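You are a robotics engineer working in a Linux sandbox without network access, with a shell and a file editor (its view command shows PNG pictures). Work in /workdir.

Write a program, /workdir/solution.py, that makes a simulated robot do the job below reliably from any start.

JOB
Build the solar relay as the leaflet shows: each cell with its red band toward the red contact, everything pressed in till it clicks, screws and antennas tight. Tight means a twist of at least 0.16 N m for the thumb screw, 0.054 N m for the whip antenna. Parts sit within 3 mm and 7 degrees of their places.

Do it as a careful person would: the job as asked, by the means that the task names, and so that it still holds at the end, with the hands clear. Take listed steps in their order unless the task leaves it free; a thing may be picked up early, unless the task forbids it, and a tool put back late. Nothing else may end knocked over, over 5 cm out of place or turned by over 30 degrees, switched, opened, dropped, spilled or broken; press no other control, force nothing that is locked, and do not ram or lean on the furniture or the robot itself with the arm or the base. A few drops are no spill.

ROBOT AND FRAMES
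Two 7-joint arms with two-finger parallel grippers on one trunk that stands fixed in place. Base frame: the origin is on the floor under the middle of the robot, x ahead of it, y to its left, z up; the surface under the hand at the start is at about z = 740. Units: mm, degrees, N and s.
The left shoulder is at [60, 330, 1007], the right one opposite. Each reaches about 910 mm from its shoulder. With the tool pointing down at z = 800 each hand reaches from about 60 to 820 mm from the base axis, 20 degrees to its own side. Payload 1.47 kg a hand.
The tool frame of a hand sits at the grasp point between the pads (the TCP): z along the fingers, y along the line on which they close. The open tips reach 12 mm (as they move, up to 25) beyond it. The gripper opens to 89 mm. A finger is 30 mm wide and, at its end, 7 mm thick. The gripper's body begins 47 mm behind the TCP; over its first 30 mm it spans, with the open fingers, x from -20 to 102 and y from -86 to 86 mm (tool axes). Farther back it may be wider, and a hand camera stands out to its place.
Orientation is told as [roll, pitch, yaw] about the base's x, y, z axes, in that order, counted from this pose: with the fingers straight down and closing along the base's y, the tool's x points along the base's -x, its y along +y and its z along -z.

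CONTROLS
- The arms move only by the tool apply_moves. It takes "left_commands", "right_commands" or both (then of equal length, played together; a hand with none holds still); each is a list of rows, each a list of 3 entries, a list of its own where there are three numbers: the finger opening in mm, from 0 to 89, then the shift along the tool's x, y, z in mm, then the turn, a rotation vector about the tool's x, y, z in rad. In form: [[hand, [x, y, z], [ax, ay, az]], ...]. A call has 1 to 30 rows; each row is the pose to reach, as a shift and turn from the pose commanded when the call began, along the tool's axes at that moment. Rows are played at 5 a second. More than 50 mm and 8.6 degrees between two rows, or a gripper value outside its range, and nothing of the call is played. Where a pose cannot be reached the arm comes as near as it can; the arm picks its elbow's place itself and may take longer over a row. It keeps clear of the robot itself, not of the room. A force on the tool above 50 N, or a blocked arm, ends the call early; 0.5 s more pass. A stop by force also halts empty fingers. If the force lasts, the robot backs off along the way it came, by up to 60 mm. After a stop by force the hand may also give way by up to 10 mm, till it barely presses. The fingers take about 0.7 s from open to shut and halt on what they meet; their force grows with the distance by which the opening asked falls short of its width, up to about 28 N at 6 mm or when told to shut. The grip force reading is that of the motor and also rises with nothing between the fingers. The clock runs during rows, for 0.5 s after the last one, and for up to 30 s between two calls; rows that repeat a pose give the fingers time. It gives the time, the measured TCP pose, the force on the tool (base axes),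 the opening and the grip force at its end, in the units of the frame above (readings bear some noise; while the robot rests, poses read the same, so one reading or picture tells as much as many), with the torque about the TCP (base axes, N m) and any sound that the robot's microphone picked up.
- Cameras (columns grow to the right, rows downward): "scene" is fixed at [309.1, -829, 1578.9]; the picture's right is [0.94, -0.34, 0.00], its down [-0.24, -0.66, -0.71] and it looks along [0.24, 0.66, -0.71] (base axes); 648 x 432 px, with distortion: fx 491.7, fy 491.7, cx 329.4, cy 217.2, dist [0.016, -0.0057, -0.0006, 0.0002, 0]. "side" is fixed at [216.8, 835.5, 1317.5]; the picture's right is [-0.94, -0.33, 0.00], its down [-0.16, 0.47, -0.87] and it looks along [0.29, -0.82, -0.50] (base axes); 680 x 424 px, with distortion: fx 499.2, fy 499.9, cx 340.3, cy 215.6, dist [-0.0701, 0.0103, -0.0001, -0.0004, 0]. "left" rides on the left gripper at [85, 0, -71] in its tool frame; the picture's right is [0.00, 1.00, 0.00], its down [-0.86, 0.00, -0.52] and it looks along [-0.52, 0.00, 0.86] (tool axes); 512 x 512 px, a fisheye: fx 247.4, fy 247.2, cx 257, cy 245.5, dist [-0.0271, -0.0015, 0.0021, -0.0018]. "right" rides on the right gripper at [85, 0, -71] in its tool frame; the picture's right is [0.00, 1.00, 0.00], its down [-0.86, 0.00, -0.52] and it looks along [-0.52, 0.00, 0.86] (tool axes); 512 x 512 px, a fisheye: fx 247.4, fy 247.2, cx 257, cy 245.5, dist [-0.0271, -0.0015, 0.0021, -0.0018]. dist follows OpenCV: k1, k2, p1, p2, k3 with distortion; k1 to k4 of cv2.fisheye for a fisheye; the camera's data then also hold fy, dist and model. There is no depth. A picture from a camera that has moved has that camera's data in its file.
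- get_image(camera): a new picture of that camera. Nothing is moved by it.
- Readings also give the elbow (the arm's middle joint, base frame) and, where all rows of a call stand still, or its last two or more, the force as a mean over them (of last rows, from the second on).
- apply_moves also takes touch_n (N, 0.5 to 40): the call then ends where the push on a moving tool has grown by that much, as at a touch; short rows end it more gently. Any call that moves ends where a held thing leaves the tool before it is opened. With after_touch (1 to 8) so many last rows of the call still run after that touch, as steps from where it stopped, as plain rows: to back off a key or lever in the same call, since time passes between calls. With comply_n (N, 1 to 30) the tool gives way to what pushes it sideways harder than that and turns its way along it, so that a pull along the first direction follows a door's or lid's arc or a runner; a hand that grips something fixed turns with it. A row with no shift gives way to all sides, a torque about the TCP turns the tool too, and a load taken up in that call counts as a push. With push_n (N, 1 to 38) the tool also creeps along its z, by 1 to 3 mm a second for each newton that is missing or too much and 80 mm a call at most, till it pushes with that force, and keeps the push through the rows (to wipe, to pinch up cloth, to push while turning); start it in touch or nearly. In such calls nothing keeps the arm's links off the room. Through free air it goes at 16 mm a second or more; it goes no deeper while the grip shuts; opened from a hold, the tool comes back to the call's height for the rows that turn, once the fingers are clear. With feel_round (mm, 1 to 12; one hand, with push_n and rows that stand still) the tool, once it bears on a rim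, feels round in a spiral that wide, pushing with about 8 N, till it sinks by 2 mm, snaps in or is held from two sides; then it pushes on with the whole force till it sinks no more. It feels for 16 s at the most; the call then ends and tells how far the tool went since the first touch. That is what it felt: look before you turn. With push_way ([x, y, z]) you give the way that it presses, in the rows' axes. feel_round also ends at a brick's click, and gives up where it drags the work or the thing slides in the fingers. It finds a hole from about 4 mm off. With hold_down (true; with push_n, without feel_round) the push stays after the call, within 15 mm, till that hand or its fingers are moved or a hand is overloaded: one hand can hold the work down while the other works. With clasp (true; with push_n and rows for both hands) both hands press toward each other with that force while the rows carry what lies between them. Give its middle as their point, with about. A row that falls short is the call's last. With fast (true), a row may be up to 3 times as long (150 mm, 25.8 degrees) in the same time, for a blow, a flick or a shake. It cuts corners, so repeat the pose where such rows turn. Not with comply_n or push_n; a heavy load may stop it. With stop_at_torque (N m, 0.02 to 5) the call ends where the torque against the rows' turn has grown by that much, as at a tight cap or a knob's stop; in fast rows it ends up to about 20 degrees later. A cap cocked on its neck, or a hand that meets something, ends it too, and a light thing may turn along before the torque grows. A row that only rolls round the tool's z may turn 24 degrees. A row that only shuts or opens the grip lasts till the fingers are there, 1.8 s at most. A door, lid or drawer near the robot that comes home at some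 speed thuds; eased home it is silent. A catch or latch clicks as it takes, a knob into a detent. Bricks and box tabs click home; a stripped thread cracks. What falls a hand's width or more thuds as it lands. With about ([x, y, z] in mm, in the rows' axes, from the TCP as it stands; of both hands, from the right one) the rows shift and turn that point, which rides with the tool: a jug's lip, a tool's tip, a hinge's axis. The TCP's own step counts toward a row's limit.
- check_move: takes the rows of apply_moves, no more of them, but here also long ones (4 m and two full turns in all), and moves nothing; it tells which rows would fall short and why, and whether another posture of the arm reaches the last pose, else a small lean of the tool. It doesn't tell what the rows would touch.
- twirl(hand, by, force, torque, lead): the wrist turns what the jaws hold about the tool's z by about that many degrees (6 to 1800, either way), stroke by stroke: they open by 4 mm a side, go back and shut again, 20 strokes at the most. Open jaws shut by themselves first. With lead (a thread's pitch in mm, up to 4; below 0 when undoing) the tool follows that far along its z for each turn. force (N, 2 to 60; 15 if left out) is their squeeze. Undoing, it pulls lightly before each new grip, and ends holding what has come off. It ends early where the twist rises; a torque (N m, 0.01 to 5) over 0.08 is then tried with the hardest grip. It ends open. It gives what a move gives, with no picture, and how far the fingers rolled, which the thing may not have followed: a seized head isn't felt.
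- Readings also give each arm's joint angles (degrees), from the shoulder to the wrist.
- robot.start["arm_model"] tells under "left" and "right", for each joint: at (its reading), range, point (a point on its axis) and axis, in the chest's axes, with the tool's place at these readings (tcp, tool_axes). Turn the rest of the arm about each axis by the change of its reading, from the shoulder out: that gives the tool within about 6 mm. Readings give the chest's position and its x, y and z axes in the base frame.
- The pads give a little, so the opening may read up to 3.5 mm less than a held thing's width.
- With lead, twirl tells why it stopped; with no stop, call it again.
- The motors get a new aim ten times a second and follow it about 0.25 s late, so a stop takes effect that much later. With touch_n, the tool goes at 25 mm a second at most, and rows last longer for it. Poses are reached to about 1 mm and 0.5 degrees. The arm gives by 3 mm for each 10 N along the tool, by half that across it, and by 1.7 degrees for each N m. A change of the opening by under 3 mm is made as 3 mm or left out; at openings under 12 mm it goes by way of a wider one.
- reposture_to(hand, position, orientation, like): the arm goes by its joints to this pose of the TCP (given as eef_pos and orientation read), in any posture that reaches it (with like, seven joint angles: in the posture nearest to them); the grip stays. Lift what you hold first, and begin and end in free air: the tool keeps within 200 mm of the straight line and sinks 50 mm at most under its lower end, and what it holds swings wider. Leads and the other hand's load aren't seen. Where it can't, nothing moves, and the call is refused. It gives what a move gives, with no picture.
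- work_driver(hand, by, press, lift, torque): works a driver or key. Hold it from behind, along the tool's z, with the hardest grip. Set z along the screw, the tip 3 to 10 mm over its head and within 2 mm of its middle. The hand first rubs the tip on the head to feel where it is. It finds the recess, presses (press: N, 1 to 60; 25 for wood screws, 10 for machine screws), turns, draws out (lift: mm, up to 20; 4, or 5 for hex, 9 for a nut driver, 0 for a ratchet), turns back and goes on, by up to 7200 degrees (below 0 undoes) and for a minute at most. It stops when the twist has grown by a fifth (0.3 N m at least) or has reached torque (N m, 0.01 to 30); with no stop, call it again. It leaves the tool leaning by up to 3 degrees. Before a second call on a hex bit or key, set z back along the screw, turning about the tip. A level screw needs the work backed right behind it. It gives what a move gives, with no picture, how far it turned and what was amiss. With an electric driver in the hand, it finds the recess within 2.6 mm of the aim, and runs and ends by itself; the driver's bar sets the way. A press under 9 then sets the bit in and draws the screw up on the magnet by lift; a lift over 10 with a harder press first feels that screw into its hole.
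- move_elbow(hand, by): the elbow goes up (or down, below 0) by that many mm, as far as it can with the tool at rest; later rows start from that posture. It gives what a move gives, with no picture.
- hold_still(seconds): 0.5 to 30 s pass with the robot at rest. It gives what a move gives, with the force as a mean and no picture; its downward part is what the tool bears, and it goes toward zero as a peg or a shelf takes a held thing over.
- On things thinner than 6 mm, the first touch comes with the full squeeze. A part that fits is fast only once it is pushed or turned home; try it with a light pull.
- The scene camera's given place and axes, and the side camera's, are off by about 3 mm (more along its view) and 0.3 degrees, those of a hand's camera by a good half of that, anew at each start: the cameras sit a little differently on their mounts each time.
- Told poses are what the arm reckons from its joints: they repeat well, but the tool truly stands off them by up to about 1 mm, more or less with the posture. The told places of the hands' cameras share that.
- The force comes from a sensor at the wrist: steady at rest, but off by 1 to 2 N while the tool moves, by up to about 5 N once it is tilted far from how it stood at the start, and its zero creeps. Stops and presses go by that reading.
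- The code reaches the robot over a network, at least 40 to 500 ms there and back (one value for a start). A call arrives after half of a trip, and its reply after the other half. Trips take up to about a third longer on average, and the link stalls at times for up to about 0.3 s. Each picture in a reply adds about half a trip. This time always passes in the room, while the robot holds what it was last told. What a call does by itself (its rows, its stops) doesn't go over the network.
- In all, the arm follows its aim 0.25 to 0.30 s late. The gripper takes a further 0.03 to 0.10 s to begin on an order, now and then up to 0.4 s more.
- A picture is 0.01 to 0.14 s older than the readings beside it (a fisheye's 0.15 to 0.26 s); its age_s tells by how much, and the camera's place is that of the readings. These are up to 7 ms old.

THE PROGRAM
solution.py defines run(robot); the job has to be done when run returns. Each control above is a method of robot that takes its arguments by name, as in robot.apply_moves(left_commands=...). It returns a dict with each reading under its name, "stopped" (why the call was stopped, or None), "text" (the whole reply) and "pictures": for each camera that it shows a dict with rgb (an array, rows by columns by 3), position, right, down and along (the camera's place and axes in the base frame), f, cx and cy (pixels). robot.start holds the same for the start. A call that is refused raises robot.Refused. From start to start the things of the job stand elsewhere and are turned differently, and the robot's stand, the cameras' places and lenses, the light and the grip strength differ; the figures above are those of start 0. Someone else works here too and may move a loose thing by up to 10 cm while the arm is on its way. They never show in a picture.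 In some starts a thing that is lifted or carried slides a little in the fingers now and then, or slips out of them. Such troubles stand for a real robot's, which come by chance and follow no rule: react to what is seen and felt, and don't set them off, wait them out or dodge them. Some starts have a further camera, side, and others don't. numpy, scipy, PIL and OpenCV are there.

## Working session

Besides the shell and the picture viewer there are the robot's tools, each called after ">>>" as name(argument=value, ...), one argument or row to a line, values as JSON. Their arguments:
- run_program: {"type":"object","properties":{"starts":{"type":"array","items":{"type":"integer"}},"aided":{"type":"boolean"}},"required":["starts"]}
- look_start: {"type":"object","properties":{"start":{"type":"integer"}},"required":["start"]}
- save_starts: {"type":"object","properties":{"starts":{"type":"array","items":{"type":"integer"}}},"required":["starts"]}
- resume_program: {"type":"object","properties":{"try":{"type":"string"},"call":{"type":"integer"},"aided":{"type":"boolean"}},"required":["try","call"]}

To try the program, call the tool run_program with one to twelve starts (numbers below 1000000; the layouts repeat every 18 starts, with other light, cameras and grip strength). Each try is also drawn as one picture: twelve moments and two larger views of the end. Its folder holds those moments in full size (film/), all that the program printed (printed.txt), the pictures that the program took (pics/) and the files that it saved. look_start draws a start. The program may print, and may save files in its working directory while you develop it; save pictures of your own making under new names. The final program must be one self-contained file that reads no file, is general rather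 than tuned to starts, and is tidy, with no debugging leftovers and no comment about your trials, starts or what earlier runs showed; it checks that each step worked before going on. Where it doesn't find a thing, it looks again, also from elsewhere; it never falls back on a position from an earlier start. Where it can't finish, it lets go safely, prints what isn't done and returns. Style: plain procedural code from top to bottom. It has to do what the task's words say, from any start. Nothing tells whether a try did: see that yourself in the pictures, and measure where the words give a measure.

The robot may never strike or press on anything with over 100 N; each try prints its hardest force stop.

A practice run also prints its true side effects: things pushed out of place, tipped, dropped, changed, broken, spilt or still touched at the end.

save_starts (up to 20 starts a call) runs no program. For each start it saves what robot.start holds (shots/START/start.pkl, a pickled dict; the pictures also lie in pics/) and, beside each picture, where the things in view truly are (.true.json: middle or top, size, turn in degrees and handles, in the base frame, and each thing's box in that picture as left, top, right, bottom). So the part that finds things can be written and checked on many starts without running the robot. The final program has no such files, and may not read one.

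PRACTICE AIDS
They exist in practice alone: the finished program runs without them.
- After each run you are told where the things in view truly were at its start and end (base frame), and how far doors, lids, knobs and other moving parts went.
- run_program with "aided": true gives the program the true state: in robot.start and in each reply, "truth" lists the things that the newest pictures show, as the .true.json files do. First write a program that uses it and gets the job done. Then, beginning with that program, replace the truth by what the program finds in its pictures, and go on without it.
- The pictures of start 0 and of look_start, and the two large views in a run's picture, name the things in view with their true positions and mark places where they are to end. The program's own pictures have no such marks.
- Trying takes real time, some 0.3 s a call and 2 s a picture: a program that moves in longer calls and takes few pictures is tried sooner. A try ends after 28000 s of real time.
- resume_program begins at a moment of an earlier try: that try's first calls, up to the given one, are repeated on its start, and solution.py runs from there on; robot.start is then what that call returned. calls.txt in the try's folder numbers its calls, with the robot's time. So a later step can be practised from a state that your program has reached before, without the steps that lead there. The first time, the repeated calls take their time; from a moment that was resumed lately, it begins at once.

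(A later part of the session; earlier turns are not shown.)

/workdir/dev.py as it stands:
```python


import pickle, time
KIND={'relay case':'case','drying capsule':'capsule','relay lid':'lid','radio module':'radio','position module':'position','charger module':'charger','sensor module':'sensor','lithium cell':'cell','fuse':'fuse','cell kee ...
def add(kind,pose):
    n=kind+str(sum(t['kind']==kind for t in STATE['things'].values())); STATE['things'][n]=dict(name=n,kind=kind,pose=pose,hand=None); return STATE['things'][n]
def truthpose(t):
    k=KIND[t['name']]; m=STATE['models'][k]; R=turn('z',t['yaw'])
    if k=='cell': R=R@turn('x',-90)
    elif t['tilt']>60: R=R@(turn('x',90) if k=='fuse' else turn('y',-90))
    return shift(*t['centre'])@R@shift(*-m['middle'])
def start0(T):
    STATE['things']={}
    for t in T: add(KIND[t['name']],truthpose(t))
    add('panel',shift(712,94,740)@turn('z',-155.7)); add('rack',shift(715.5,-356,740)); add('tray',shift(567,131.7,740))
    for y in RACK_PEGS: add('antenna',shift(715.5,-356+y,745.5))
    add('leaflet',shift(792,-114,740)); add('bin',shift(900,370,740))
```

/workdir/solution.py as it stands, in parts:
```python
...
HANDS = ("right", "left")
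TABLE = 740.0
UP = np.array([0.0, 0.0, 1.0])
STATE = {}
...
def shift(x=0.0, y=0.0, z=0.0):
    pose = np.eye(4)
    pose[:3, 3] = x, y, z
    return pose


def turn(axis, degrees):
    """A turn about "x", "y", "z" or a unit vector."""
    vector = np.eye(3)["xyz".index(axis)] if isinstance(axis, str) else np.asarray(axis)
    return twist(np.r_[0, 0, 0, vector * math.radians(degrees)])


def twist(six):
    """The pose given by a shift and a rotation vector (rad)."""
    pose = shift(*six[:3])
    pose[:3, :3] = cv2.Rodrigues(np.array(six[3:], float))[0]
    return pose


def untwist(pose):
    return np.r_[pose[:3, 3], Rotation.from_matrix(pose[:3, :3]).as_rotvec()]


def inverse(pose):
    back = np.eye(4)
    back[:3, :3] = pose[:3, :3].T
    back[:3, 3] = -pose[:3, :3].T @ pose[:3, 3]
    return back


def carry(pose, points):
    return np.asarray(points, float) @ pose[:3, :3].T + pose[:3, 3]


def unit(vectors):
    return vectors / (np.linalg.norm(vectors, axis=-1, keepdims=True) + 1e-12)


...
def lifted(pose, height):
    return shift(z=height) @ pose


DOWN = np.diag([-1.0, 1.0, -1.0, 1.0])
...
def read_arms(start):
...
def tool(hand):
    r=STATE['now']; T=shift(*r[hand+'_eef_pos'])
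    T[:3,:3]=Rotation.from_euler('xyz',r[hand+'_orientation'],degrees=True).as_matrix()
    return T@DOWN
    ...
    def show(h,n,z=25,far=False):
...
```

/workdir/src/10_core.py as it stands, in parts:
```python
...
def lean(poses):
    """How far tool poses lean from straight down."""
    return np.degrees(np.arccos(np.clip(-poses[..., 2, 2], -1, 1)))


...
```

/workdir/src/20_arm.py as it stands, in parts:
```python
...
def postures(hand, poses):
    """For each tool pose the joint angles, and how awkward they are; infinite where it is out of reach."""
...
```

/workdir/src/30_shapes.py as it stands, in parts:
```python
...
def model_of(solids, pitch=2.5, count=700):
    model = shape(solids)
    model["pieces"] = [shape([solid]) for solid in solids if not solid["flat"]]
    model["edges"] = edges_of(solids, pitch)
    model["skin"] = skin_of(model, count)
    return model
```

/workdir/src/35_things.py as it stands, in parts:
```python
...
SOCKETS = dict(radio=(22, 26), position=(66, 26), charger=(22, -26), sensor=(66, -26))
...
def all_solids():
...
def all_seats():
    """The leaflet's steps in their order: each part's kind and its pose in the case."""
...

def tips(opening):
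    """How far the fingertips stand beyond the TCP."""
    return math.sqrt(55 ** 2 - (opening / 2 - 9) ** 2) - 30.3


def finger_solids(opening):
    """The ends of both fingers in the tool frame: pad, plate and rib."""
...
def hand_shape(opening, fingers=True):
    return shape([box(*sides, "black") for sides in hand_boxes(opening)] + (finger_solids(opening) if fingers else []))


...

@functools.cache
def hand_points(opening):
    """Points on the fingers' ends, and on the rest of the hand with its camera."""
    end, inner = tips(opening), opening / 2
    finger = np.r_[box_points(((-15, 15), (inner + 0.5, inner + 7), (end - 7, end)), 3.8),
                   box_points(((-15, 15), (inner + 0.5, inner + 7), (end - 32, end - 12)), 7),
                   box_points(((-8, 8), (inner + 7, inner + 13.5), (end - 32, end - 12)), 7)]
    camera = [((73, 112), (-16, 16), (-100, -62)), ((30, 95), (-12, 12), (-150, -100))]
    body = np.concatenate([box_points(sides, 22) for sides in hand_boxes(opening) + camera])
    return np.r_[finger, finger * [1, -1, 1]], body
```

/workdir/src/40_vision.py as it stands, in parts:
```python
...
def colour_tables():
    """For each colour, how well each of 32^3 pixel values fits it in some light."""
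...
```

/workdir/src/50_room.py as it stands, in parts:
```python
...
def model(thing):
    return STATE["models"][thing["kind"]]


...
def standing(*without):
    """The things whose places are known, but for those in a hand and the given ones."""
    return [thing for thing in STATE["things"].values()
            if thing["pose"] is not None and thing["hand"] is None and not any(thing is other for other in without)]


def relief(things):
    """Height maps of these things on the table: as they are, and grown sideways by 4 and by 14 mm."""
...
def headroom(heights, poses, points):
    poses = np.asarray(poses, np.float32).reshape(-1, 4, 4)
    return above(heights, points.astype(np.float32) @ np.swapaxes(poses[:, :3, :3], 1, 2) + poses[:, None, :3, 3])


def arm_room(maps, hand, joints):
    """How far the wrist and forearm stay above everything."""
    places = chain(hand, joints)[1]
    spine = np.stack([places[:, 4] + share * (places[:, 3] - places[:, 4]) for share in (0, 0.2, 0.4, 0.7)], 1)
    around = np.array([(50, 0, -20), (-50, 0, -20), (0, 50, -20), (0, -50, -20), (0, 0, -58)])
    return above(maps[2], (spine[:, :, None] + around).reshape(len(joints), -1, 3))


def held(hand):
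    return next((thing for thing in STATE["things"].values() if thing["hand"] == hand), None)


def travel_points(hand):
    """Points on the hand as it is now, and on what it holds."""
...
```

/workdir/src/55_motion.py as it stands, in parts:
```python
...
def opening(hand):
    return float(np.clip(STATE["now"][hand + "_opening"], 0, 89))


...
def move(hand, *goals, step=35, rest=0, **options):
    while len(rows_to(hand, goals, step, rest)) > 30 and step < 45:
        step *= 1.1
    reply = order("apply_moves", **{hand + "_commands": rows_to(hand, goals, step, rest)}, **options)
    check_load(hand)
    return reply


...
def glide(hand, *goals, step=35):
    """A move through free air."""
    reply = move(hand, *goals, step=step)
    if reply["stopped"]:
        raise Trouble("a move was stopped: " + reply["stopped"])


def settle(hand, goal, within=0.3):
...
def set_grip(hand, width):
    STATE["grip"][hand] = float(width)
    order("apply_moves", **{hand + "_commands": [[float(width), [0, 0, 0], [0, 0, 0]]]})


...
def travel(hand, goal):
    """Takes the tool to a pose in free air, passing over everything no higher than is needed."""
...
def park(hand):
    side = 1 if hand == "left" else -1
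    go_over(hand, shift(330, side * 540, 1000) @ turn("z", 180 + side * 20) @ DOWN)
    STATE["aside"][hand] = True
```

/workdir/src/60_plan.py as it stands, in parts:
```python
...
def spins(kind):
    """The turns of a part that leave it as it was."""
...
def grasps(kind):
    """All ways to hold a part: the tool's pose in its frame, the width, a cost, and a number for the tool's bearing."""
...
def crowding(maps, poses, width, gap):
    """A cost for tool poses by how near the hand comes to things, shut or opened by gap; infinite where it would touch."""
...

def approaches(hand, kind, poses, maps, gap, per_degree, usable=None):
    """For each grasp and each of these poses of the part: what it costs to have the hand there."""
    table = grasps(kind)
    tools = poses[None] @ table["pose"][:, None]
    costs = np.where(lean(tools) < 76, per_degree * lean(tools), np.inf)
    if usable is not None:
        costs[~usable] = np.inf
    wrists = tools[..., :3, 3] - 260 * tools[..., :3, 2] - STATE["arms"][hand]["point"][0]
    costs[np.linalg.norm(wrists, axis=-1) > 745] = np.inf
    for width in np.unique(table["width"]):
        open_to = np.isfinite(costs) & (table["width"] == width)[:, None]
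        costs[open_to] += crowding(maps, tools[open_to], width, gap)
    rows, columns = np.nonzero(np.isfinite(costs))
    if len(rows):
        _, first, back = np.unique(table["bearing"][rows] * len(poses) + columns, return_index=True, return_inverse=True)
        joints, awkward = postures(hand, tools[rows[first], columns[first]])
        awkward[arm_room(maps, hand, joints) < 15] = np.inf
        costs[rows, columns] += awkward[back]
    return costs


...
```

View /workdir/v/a.png

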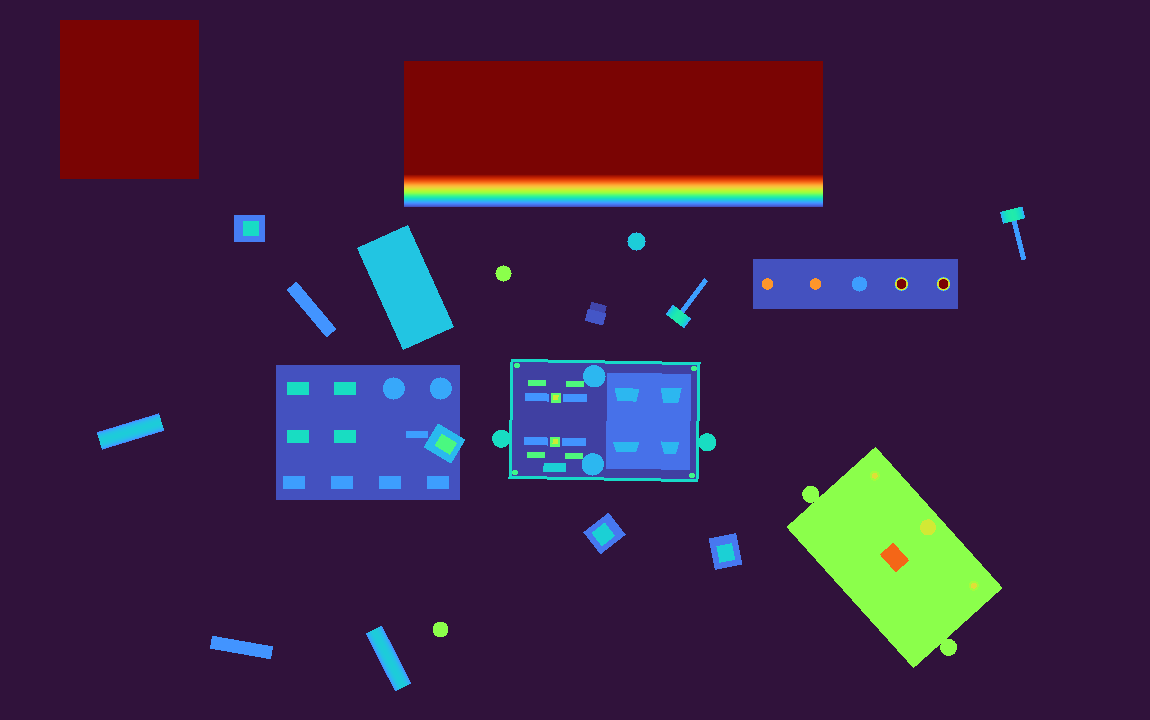

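```bash
cd /workdir && python - <<'E'
s=open('/workdir/src/60_plan.py').read()
a=s.index('def approaches')
s=s[:a]+'''def approaches(hand, kind, poses, maps, chosen, gap=6, per_degree=0.025, roll=45):
    """For the chosen grasps and each of these poses of the part: what it costs to have the hand there."""
    table = {key: values[chosen] for key, values in grasps(kind).items()}
    tools = (np.asarray(poses)[None] @ table["pose"][:, None]).astype(np.float32)
    wrists = tools[..., :3, 3] - 260 * tools[..., :3, 2] - STATE["arms"][hand]["point"][0]
    possible = ((lean(tools) < 76) & (np.abs(tools[..., 2, 1]) < math.sin(math.radians(roll)))
                & (np.linalg.norm(wrists, axis=-1) < 745))
    costs = np.where(possible, per_degree * lean(tools), np.inf)
    for width in np.unique(table["width"]):
        these = possible & (table["width"] == width)[:, None]
        costs[these] += crowding(maps, tools[these], width, gap)
    rows, columns = np.nonzero(np.isfinite(costs))
    if len(rows):
        _, first, back = np.unique(table["bearing"][rows] * len(poses) + columns, return_index=True, return_inverse=True)
        joints, awkward = postures(hand, tools[rows[first], columns[first]].astype(float))
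        awkward[arm_room(maps, hand, joints) < 15] = np.inf
        costs[rows, columns] += awkward[back]
    return costs


def best_approaches(hand, kind, pose, maps, **options):
    """For every grasp: the least cost of holding a part at this pose, and the spin of the part that gives it."""
    costs = approaches(hand, kind, pose @ spins(kind), maps, slice(None), **options)
    return costs.min(1), spins(kind)[costs.argmin(1)]


def best_picks(hand, thing, maps):
    """For every grasp: the cost of picking the part up so, its spin, and how much wider the fingers come down."""
    kind = thing["kind"]
    wide, wide_spins = best_approaches(hand, kind, thing["pose"], maps, gap=12)
    narrow, narrow_spins = best_approaches(hand, kind, thing["pose"], maps, gap=6)
    tight = narrow + 1.5 < wide
    return (grasps(kind)["cost"] + np.minimum(wide, narrow + 1.5),
            np.where(tight[:, None, None], narrow_spins, wide_spins), np.where(tight, 6, 12))


def best_places(hand, kind, goal, maps):
    return best_approaches(hand, kind, goal, maps, per_degree=0.02 if kind in ("screw", "fuse") else 0.08, roll=12)


def make_plan(hand, kind, picks, index, spin, cost):
    """A plan: the tool stands at the part's pose times pick, and the part is to end at the goal times turned."""
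    table = grasps(kind)
    return dict(hand=hand, cost=cost, width=table["width"][index], gap=picks[2][index],
                pick=picks[1][index] @ table["pose"][index], turned=spin @ inverse(picks[1][index]))


def plan_carry(thing, goal):
    """The best way for one hand to take a part from where it lies to the goal, or None."""
    kind, maps, plans = thing["kind"], relief(standing(thing)), []
    for hand in HANDS:
        picks = best_picks(hand, thing, maps)
        if np.isfinite(picks[0]).any():
            places, place_spins = best_places(hand, kind, goal, maps)
            costs = picks[0] + places + 0.3 * STATE["aside"][hand]
            best = costs.argmin()
            if np.isfinite(costs[best]):
                plans.append(make_plan(hand, kind, picks, best, place_spins[best], costs[best]))
    return min(plans, key=lambda plan: plan["cost"], default=None)


def free_spots(maps, radius):
    """A few places on the table with room around them, in easy reach of both hands."""
    room = cv2.distanceTransform((maps[0] < TABLE + 1).astype(np.uint8), cv2.DIST_L2, 3)
    grid = np.array(list(itertools.product(range(360, 660, 15), range(-560, 300, 15))))
    free = room[tuple((grid - MAP_CORNER).T)] - radius
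    worth = np.where(free > 20, np.minimum(free, 90) - 0.12 * np.hypot(*(grid - (440, -40)).T), -np.inf)
    spots = []
    while len(spots) < 5 and np.isfinite(worth.max()):
        spots.append(grid[worth.argmax()])
        worth[np.hypot(*(grid - spots[-1]).T) < 110] = -np.inf
    return spots


def plan_stopover(thing, goal):
    """The best way to set a part down so that it can be taken to the goal from there, or is nearer to that."""
    kind, maps = thing["kind"], relief(standing(thing))
    table, turns = grasps(kind), spins(kind)
    stops = np.array([shift(x, y, TABLE) @ turn("z", yaw) @ rest for x, y in free_spots(maps, model(thing)["radius"])
                      for rest in rests(kind) for yaw in range(0, 360, 30 if len(turns) < 24 or abs(rest[2, 2]) < 0.9 else 360)])
    if not len(stops):
        return None
    spun = (stops[:, None] @ turns).reshape(-1, 4, 4)

    def by_stop(hand, costs, **options):
        ranked = np.argsort(costs)[:np.isfinite(costs).sum()]
        chosen = ranked[np.sort(np.unique(table["bearing"][ranked], return_index=True)[1])][:30]
        totals = costs[chosen, None] + approaches(hand, kind, spun, maps, chosen, roll=8, **options)
        return chosen, totals.reshape(len(chosen), len(stops), len(turns))

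    upright = (stops[:, None] @ turns)[..., 2, :3] @ goal[2, :3]
    onward = 30 + np.degrees(np.arccos(np.clip(upright.max(1), -1, 1))) / 4
    for hand in HANDS:
        totals = by_stop(hand, table["cost"] + best_places(hand, kind, goal, maps)[0], gap=12)[1]
        onward = np.minimum(onward, totals.min((0, 2), initial=np.inf))
    plans = []
    for hand in HANDS:
        picks = best_picks(hand, thing, maps)
        chosen, totals = by_stop(hand, picks[0])
        totals = totals + onward[:, None] + 0.3 * STATE["aside"][hand]
        if np.isfinite(totals).any():
            index, stop, spin = np.unravel_index(totals.argmin(), totals.shape)
            plans.append(dict(make_plan(hand, kind, picks, chosen[index], turns[spin], totals.min()), stop=stops[stop]))
    return min(plans, key=lambda plan: plan["cost"], default=None)
'''
open('/workdir/src/60_plan.py','w').write(s)
s=open('/workdir/src/35_things.py').read()
s=s.replace('''def tips(''','''@functools.cache
def rests(kind):
    """The ways in which a thing can lie on a level top, with its middle over the origin."""
    tilts = dict(cell=[("x", 90)], fuse=[("x", 90)], screw=[("x", 90), ("x", 180)], capsule=[("x", 0), ("x", 90)],
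                 keeper=[("x", 0), ("x", 90), ("x", 180)], vent=[("x", 0), ("x", 90), ("x", 180)],
                 antenna=[("x", 0), ("x", 91)], panel=[("x", 0), ("x", 180)]).get(kind, [("x", 0)])
    if kind in SOCKETS:
        tilts += [("x", 35), ("x", -35), ("x", 180), ("x", 132), ("x", -124), ("y", 121), ("y", -121)]
    part, poses = STATE["models"][kind], []
    for tilt in tilts:
        pose = turn(*tilt) @ shift(*-part["middle"])
        poses.append(lifted(pose, -carry(pose, part["corners"])[:, 2].min()))
    return poses


def tips(''')
open('/workdir/src/35_things.py','w').write(s)
E
cat > src/57_look.py <<'E'


# ---------------------------------------------------------------- looking

def view_from(hand, picture):
    view = {key: picture[key] for key in ("f", "fy", "cx", "cy", "dist")}
    view.update(side=hand, tool=tool(hand), opening=opening(hand), camera=tool(hand) @ STATE["mounts"][hand],
                hand=(hand_shape(opening(hand)), tool(hand)), image=picture["rgb"].astype(np.float32))
    balance(view)
    return view


def balance(view):
    """Takes the camera's colour cast out of a picture and brings the table in it to the usual brightness."""
    view["image"] *= STATE["casts"][view["side"]]
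    some = view["image"][10:350:4, 30:480:4].reshape(-1, 3) + 1
    red, green, blue = some.T
    table = green[(np.abs(red / green - 1.14) < 0.09) & (np.abs(blue / green - 0.77) < 0.07) & (green > 60)]
    if len(table) > 200:
        view["image"] *= 160 / np.percentile(table, 60)


def look(hand):
    return view_from(hand, order("get_image", camera=hand)["pictures"][hand])


def calibrate(hand, views):
    """Finds how the camera sits on its mount from where the fingers show."""
    fingers = {width: model_of(finger_solids(width), 1.5, 10) for width in {round(view["opening"], 1) for view in views}}
    sights = [(dict(view, camera=MOUNT, hand=(hand_shape(view["opening"], fingers=False), np.eye(4))),
               fingers[round(view["opening"], 1)]) for view in views]
    pose, support = fit(sights, np.eye(4), [3, 3, 3, 0.3, 0.3, 0.3], (12, 8, 5, 3, 2, 1.5))
    STATE["mounts"][hand] = inverse(pose) @ MOUNT
    for view in views:
        view["camera"] = view["tool"] @ STATE["mounts"][hand]
    return support


def screens(*without):
    """What may hide a thing: all others, held ones included."""
    things = [(model(thing), thing["pose"]) for thing in standing(*without)]
    return things + [(model(held(hand)), tool(hand) @ held(hand)["hold"]) for hand in HANDS
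                     if held(hand) is not None and not any(held(hand) is other for other in without)]
E
cat > build.sh <<'E'
#!/bin/bash
# ./build.sh            final program;   ./build.sh ex.py   with dev helpers and an experiment
cd /workdir
if [ -z "$1" ]; then cat src/*.py > solution.py; else cat src/*.py dev.py "$@" > solution.py; fi
python -m py_compile solution.py && wc -l solution.py
E
chmod +x build.sh
cat >> dev.py <<'E'
def odd(r):
    return [l for l in r['text'].split('\n') if not l.startswith(('left_','right_','chest','time','taken')) and 'joints allow' not in l]
_order=order
def order(control,**a):
    r=_order(control,**a); ls=odd(r)
    if ls: print('     >>',control,ls)
    return r
_look=look
def look(hand):
    p=order('get_image',camera=hand)['pictures'][hand]; v=view_from(hand,p); n=STATE['n']=STATE.get('n',0)+1
    d={k:x for k,x in v.items() if k not in ('hand','image')}; d['rgb']=p['rgb']; d['cast']=STATE['casts'][hand]; d['things']=STATE['things']; d['truth']=STATE['now'].get('truth'); d['tag']=STATE.get('tag')
    v['n']=n; pickle.dump(d,open(f'view{n:03d}.pkl','wb')); return v
def six(T):
    s=untwist(T); return np.r_[s[:3],np.degrees(s[3:])].round(2)
def rep(h,tag='',ref=None):
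    r=STATE['now']; print('  ',tag,r[h+'_eef_pos'] if ref is None else (tool(h)[:3,3]-ref[:3,3]).round(2),'F',r[h+'_force'],'T',r[h+'_torque'],'open',r[h+'_opening'],r[h+'_gripper_force'],'t',r['time'])
def begin0(robot):
    np.set_printoptions(suppress=True,linewidth=200)
    STATE.update(robot=robot,now=dict(robot.start),grip={h:89. for h in HANDS},aside={h:False for h in HANDS},mounts={h:MOUNT for h in HANDS},casts={h:np.ones(3,np.float32) for h in HANDS})
    read_arms(robot.start); STATE['tables']=colour_tables(); STATE['models']={k:model_of(v) for k,v in all_solids().items()}
E
cat > ex.py <<'E'
def fetch(thing,plan):
    hand=plan['hand']; set_grip(hand,plan['width']+plan['gap'])
    hover=lifted(thing['pose']@plan['pick'],40)
    back=-hover[:3,0]*[1,1,0]
    for over in (shift(*unit(back)*70+25*UP)@hover,shift(*(hover[:3,1]*60+30*UP))@hover,shift(*(-hover[:3,1]*60+30*UP))@hover):
        if np.isfinite(postures(hand,[over])[1][0]) and headroom(relief(standing())[2],over,travel_points(hand))[0]>5: break
    travel(hand,over); vs=[look(hand)]; glide(hand,hover); vs.append(look(hand))
    pose,sup=fit([(v,model(thing)) for v in vs],thing['pose'],[4,4,1.5,1,1,8],(10,6,4,2.5,1.5),screens(thing))
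    print('   found',vs[0]['n'],six(inverse(thing['pose'])@pose),round(sup,2)); thing['pose']=pose
    T=pose@plan['pick']; glide(hand,lifted(T,18),step=15); settle(hand,lifted(T,18)); move(hand,T,step=6,touch_n=5); rep(hand,'down',T)
    set_grip(hand,0); rep(hand,'shut',T)
    d=untwist(inverse(tool(hand))@T)*[1,0,1,0,1,0]
    thing.update(hand=hand,width=plan['width'],hold=twist(d)@inverse(plan['pick']))
    move(hand,lifted(tool(hand),25),step=12); rep(hand,'up',T)
def inhand(thing,v):
    hand=thing['hand']; P,sup=fit([(v,model(thing))],tool(hand)@thing['hold'],[2,.3,1,.3,3,.3],(6,4,2.5,1.5),axes=tool(hand))
    H=inverse(tool(hand))@P; c=shift(*carry(thing['hold'],model(thing)['middle']))
    print('   inhand',v['n'],six(inverse(c)@H@inverse(thing['hold'])@c),round(sup,2)); return H
def put(thing,plan):
    hand=plan['hand']; T=plan['stop']@plan['turned']@inverse(thing['hold'])
    travel(hand,lifted(T,25)); inhand(thing,look(hand)); glide(hand,lifted(T,5),step=12); move(hand,lifted(T,-3),step=1.5,touch_n=2); rep(hand,'put',T)
    thing.update(hand=None,pose=plan['stop']@plan['turned']); set_grip(hand,plan['width']+8); move(hand,lifted(tool(hand),35),step=15)
ENTRY=dict(fuse=8,cell=15,capsule=12,keeper=7,lid=6,screw=41,panel=12,vent=7,antenna=7)
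def run(robot):
    begin0(robot); start0(robot.start['truth']); case=STATE['things']['case0']
    for h in HANDS:
        vs=[view_from(h,robot.start['pictures'][h])]; set_grip(h,25); vs.append(look(h)); print(h,calibrate(h,vs),six(STATE['mounts'][h]@inverse(MOUNT)),STATE['mounts'][h][:3,3])
    used={}
    for kind,seat in all_seats():
      thing=STATE['things'][kind+str(used.get(kind,0))]; used[kind]=used.get(kind,0)+1; STATE['tag']=thing['name']
      for attempt in range(3):
       try:
        if thing['pose'] is None: thing['pose']=truthpose([t for t in order('get_image',camera='scene')['truth'] if KIND[t['name']]==kind][used[kind]-1])
        plan=plan_carry(thing,case['pose']@seat)
        if plan is None:
            plan=plan_stopover(thing,case['pose']@seat); print(thing['name'],'stopover',plan['hand'],plan['cost'],plan['stop'][:3,3]); fetch(thing,plan); put(thing,plan); continue
        hand=plan['hand']; print(thing['name'],hand,plan['cost'].round(1),'lean',lean(thing['pose']@plan['pick']).round(),'t',STATE['now']['time']); fetch(thing,plan)
        e=ENTRY.get(kind,7.5); goal=lambda: case['pose']@seat@plan['turned']@inverse(thing['hold'])
        travel(hand,lifted(goal(),e+18)); v=look(hand)
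        if STATE['things']['lid0'].get('on'):
            lid=STATE['things']['lid0']; P,sup=fit([(v,model(lid))],lid['pose'],[4,4,1.5,.3,.3,2],screens=screens(lid,case)); lid['pose']=P; P=P@shift(z=-20)
        else: P,sup=fit([(v,model(case))],case['pose'],[4,4,1.5,.3,.3,2],screens=screens(case))
        print('   case',v['n'],six(inverse(case['pose'])@P),round(sup,2),P[:3,3].round(1)); case['pose']=P
        H=inhand(thing,v)
        if kind in ('screw','antenna'): thing['hold']=H
        T=goal(); glide(hand,lifted(T,e+3),step=12); settle(hand,lifted(T,e+3)); rep(hand,'over',T)
        move(hand,lifted(T,-3),step=1.5,touch_n=3); rep(hand,'touch',T)
        way=(-tool(hand)[2,:3]).tolist()
        if kind not in ('screw','antenna'):
          for f in (8,16,24,32):
            r=move(hand,tool(hand),rest=5,push_n=f,push_way=way); rep(hand,f'push {f}',T)
            if 'click' in r['text']: break
        look(hand)
        thing.update(hand=None,pose=case['pose']@seat,on=True); set_grip(hand,plan['width']+6); rep(hand,'open',T); move(hand,lifted(tool(hand),35),step=15); look(hand)
        if kind in ('screw','antenna'):
            top=thing['pose']@shift(z=(45 if kind=='screw' else 72)+24.7)@DOWN
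            Ts=np.array([top@turn('z',a) for a in range(0,360,30)]); q,c=postures('right',Ts); k=np.argmin(c+abs(q[:,6])/100); hand='right'
            set_grip(hand,35); travel(hand,lifted(Ts[k],35)); look(hand); move(hand,lifted(Ts[k],3),step=6,touch_n=4); rep(hand,'on top',Ts[k])
            for n in range(3):
                j=STATE['now'][hand+'_joint angles']; r=order('twirl',hand=hand,by=1440,lead=1,force=25,torque=.2 if kind=='screw' else .07); rep(hand,'twirl',Ts[k]); print(j,r[hand+'_joint angles'])
                if r['stopped'] or 'twist' in r['text']: break
            move(hand,lifted(tool(hand),35),step=15); look(hand)
        break
       except Trouble as x: print('TROUBLE',x)
    for h in HANDS: park(h)
E
./build.sh ex.py
```

```text
1177 solution.py
```

>>> run_program(
  starts=[0],
  aided=true,
)

```text
start 0: the program crashed; ended at 216 s after 125 calls; force stops 0; side effects: none; picture: runs/008_start0/film.png
truly, at the start (base frame, mm): relay case middle [579.0, -105.0, 758.0], turned -91.0 degrees; drying capsule middle [726.0, -4.0, 755.0], turned -20.0 degrees; drying capsule middle [370.0, 59.0, 755.0], turned 119.0 degrees; relay lid middle [442.0, -395.0, 765.0], turned -138.0 degrees; radio module middle [448.0, -226.0, 749.0], turned 101.0 degrees; position module middle [466.0, -105.0, 749.0], turned 38.0 degrees; charger module middle [771.0, 250.0, 750.0], turned -180.0 degrees; sensor module middle [556.0, 55.0, 756.0], turned 149.0 degrees; lithium cell middle [568.0, 369.0, 749.0], turned -163.0 degrees; lithium cell middle [341.0, 111.0, 749.0], turned 117.0 degrees; fuse middle [686.0, -97.0, 743.0], turned -105.0 degrees; cell keeper middle [352.0, 258.0, 746.0], turned 80.0 degrees; cell keeper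 middle [690.0, 188.0, 746.0], turned -140.0 degrees; thumb screw middle [765.0, -518.0, 751.0], turned -166.0 degrees; thumb screw middle [699.0, -191.0, 751.0], turned -37.0 degrees; vent cap middle [758.0, -137.0, 749.0], turned -108.0 degrees
truly, at the end (base frame, mm): relay case middle [580.0, -105.0, 758.0], turned -91.0 degrees; drying capsule middle [726.0, -4.0, 755.0], turned -20.0 degrees; drying capsule middle [370.0, 59.0, 755.0], turned 119.0 degrees; relay lid middle [442.0, -395.0, 765.0], turned -138.0 degrees; radio module middle [605.0, -127.0, 758.0], turned -91.0 degrees; position module middle [605.0, -171.0, 758.0], turned -90.0 degrees; charger module middle [554.0, -127.0, 758.0], turned -91.0 degrees; sensor module middle [553.0, -171.0, 758.0], turned -90.0 degrees; lithium cell middle [568.0, 369.0, 749.0], turned -163.0 degrees; lithium cell middle [341.0, 111.0, 749.0], turned 117.0 degrees; fuse middle [686.0, -97.0, 743.0], turned -105.0 degrees; cell keeper middle [352.0, 258.0, 746.0], turned 80.0 degrees; cell keeper middle [690.0, 188.0, 746.0], turned -140.0 degrees; thumb screw middle [765.0, -518.0, 751.0], turned -166.0 degrees; thumb screw middle [699.0, -191.0, 751.0], turned -37.0 degrees; vent cap middle [758.0, -137.0, 749.0], turned -108.0 degrees
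6.0 28.0 t 149.9
   push 8 [-0.01 -0.31  6.41] F [-4.3, 1.7, 8.0] T [0.14, 0.14, 0.0] open 16.0 28.1 t 152.1
   push 16 [-0.01 -0.31  5.41] F [-8.2, 5.3, 15.7] T [0.22, 0.22, 0.0] open 16.0 27.7 t 154.3
   push 24 [ 0.09 -0.31  3.61] F [-12.2, 9.3, 24.5] T [0.31, 0.37, 0.01] open 16.0 28.2 t 156.6
     >> apply_moves ['heard: snap']
   push 32 [ 0.89 -0.31 -0.79] F [-14.9, 13.3, 32.5] T [0.36, 0.4, 0.15] open 16.0 27.5 t 158.8
   open [ 1.09 -0.01 -0.79] F [0.4, 0.1, 0.0] T [0.04, 0.03, -0.01] open 22.0 0.0 t 161.8
sensor0 left 0.5 lean 0.0 t 163.5
   found 18 [ 0.43 -0.3   0.48  0.33 -0.1   0.22] 0.5
   down [-0.27  0.77  0.05] F [0.4, -0.4, -0.7] T [0.07, 0.06, 0.0] open 26.0 0.0 t 182.1
   shut [-0.17  0.57  0.55] F [0.5, -0.4, -0.5] T [0.07, 0.08, 0.0] open 14.0 28.0 t 183.6
   up [-0.47  0.67 25.05] F [0.3, -0.2, -0.9] T [0.03, 0.06, -0.01] open 14.0 28.2 t 185.2
   case 20 [ 0.82  0.87  1.25  0.04 -0.2   0.13] 0.41 [ 579.6 -104.8  741.5]
   inhand 20 [-0.1  -0.03 -0.03  0.    0.13 -0.01] 0.37
   over [-0.1  -0.17 10.72] F [0.3, -0.2, -1.0] T [0.04, 0.05, -0.01] open 14.0 28.0 t 199.3
     >> apply_moves ["stopped in row 5 (left hand): the force on the tool changed by as much as was asked; the commanded pose now lies on the row's line, as far along as the tool got"]
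   touch [-0.8   0.13  6.82] F [0.1, 0.1, -0.9] T [0.06, 0.05, -0.01] open 14.0 27.3 t 201.2
   push 8 [-0.4  -0.27  5.22] F [-5.6, 5.6, 8.5] T [0.17, 0.18, 0.0] open 14.0 27.9 t 203.4
   push 16 [-0.5  -0.27  4.72] F [-7.6, 8.1, 15.8] T [0.26, 0.27, -0.01] open 14.0 27.7 t 205.6
   push 24 [-0.5  -0.17  2.52] F [-11.4, 12.0, 24.4] T [0.4, 0.39, -0.01] open 14.0 27.7 t 207.9
     >> apply_moves ['heard: snap']
   push 32 [-0.3  -0.27 -1.78] F [-15.9, 16.7, 32.8] T [0.45, 0.46, 0.01] open 14.0 28.1 t 210.1
   open [-0.3  -0.17 -1.78] F [0.5, -0.1, -0.7] T [0.02, 0.08, 0.0] open 20.0 0.1 t 213.2
Traceback (most recent call last):
  File "solution.py", line 1148, in run
    plan=plan_stopover(thing,case['pose']@seat); print(thing['name'],'stopover',plan['hand'],plan['cost'],plan['stop'][:3,3]); fetch(thing,plan); put(thing,plan); continue
                                                                                ~~~~^^^^^^^^
TypeError: 'NoneType' object is not subscriptable
```

```bash
cd /workdir && cut -c1-170 runs/008_start0/printed.txt | head -48
```

```text
right 0.668959735722607 [-0.32  0.07 -1.37 -0.06 -0.03 -0.01] [ 84.72739959  -0.01670065 -72.31697482]
left 0.7615022349169638 [ 1.91  0.41 -0.03 -0.09  0.   -0.04] [ 86.91022889   0.24577806 -71.02811837]
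radio0 left 0.3 lean 0.0 t 5.3
   found 3 [ 0.66  0.17  0.57 -0.03 -0.02 -0.22] 0.55
   down [-0.62  0.08 -0.16] F [-0.1, 0.0, -0.1] T [0.0, -0.02, 0.0] open 27.6 0.0 t 28.5
   shut [-0.42  0.28 -0.06] F [-0.2, 0.2, 0.6] T [0.02, 0.02, 0.0] open 16.0 27.6 t 30.1
   up [-0.52  0.98 23.94] F [-0.2, 0.1, -0.7] T [0.0, -0.03, 0.0] open 16.0 27.9 t 31.6
   case 5 [-0.11 -0.57  0.67 -0.05 -0.02  0.18] 0.5 [ 578.4 -104.9  740.7]
   inhand 5 [ 0.28 -0.02  0.13  0.   -0.24 -0.01] 0.41
   over [ 0.18  0.36 10.62] F [0.2, -0.2, -0.4] T [0.04, 0.03, -0.01] open 16.0 28.4 t 45.6
     >> apply_moves ["stopped in row 6 (left hand): the force on the tool changed by as much as was asked; the commanded pose now lies on the row's line, as far along as 
   touch [0.58 0.16 7.02] F [0.7, -0.5, 0.4] T [0.01, 0.0, 0.0] open 16.0 28.4 t 47.9
   push 8 [ 0.28 -0.44  5.62] F [-1.6, 2.0, 8.5] T [0.08, 0.1, 0.0] open 16.0 28.5 t 50.0
   push 16 [ 0.48 -0.14  5.42] F [-5.2, 5.3, 15.4] T [0.15, 0.2, -0.01] open 16.0 27.4 t 52.2
   push 24 [ 0.58 -0.24  3.12] F [-9.7, 9.0, 24.4] T [0.27, 0.33, -0.01] open 16.0 27.6 t 54.4
     >> apply_moves ['heard: snap']
   push 32 [ 0.78 -0.14 -0.78] F [-13.2, 12.4, 31.6] T [0.36, 0.49, -0.03] open 16.0 27.7 t 56.7
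   open [ 0.68 -0.04 -0.68] F [0.0, 0.0, 0.7] T [0.04, 0.07, 0.0] open 22.0 0.3 t 59.6
position0 right 0.8 lean 0.0 t 61.4
   found 8 [-0.03  0.51  1.28  0.26 -0.08 -0.33] 0.41
   down [-0.41 -0.11 -0.18] F [-0.4, 0.4, 0.0] T [-0.07, -0.05, 0.0] open 28.8 0.0 t 83.2
   shut [-0.41 -0.11  0.12] F [0.0, 0.5, 0.4] T [-0.08, 0.0, 0.0] open 16.8 27.6 t 84.8
   up [-0.91 -0.21 25.42] F [-0.1, 0.5, -0.3] T [-0.08, -0.01, -0.01] open 16.8 27.9 t 86.4
   case 10 [-1.12  0.66 -0.08  0.26  0.09 -0.05] 0.45 [ 579.1 -103.8  740.6]
   inhand 10 [ 1.25  0.    0.39 -0.    0.09  0.  ] 0.18
   over [-0.21  0.03 10.88] F [-0.3, 0.0, -0.1] T [-0.02, -0.05, 0.0] open 16.8 27.8 t 98.5
     >> apply_moves ["stopped in row 4 (right hand): the force on the tool changed by as much as was asked; the commanded pose now lies on the row's line, as far along as
   touch [ 0.29 -0.27  8.18] F [-0.6, 0.1, -0.1] T [-0.05, -0.04, -0.01] open 16.8 27.7 t 100.2
   push 8 [ 0.39 -0.27  6.28] F [-4.5, -0.7, 7.9] T [-0.12, 0.1, 0.0] open 16.8 28.0 t 102.4
   push 16 [ 0.39 -0.27  5.78] F [-8.7, -2.0, 15.7] T [-0.14, 0.22, 0.0] open 16.8 27.8 t 104.6
   push 24 [ 0.39 -0.37  3.98] F [-12.3, -3.1, 23.3] T [-0.2, 0.37, 0.01] open 16.8 27.9 t 106.8
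     >> apply_moves ['heard: snap']
   push 32 [ 1.09 -0.27 -0.52] F [-16.1, -4.8, 31.6] T [-0.22, 0.4, 0.01] open 16.8 27.6 t 109.1
   open [ 1.19 -0.37 -0.52] F [0.0, 0.5, -0.1] T [-0.09, 0.0, 0.0] open 22.8 0.1 t 112.2
charger0 left 0.7 lean 0.0 t 113.7
   found 13 [ 0.05 -0.03  0.46 -0.07 -0.08  0.08] 0.41
   down [0.6  0.62 1.05] F [0.4, -0.3, -0.6] T [0.03, 0.05, 0.0] open 28.0 0.0 t 133.8
   shut [0.4  0.62 0.65] F [0.3, -0.4, -0.3] T [0.06, 0.05, 0.0] open 16.0 28.2 t 135.3
   up [-0.2   0.62 24.95] F [0.3, -0.5, -0.6] T [0.07, 0.05, 0.0] open 16.0 27.9 t 137.0
   case 15 [ 0.23 -0.35 -0.35 -0.28 -0.01  0.08] 0.5 [ 578.8 -104.   740.2]
   inhand 15 [ 0.18 -0.02  0.09 -0.    0.61 -0.  ] 0.16
   over [ 0.39  0.39 10.31] F [0.3, -0.4, -0.6] T [0.06, 0.05, 0.01] open 16.0 28.2 t 148.1
     >> apply_moves ["stopped in row 4 (left hand): the force on the tool changed by as much as was asked; the commanded pose now lies on the row's line, as far along as 
   touch [-0.01 -0.21  8.11] F [-0.1, -0.8, -0.5] T [0.03, 0.03, 0.0] open 16.0 28.0 t 149.9
   push 8 [-0.01 -0.31  6.41] F [-4.3, 1.7, 8.0] T [0.14, 0.14, 0.0] open 16.0 28.1 t 152.1
   push 16 [-0.01 -0.31  5.41] F [-8.2, 5.3, 15.7] T [0.22, 0.22, 0.0] open 16.0 27.7 t 154.3
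   push 24 [ 0.09 -0.31  3.61] F [-12.2, 9.3, 24.5] T [0.31, 0.37, 0.01] open 16.0 28.2 t 156.6
     >> apply_moves ['heard: snap']
```

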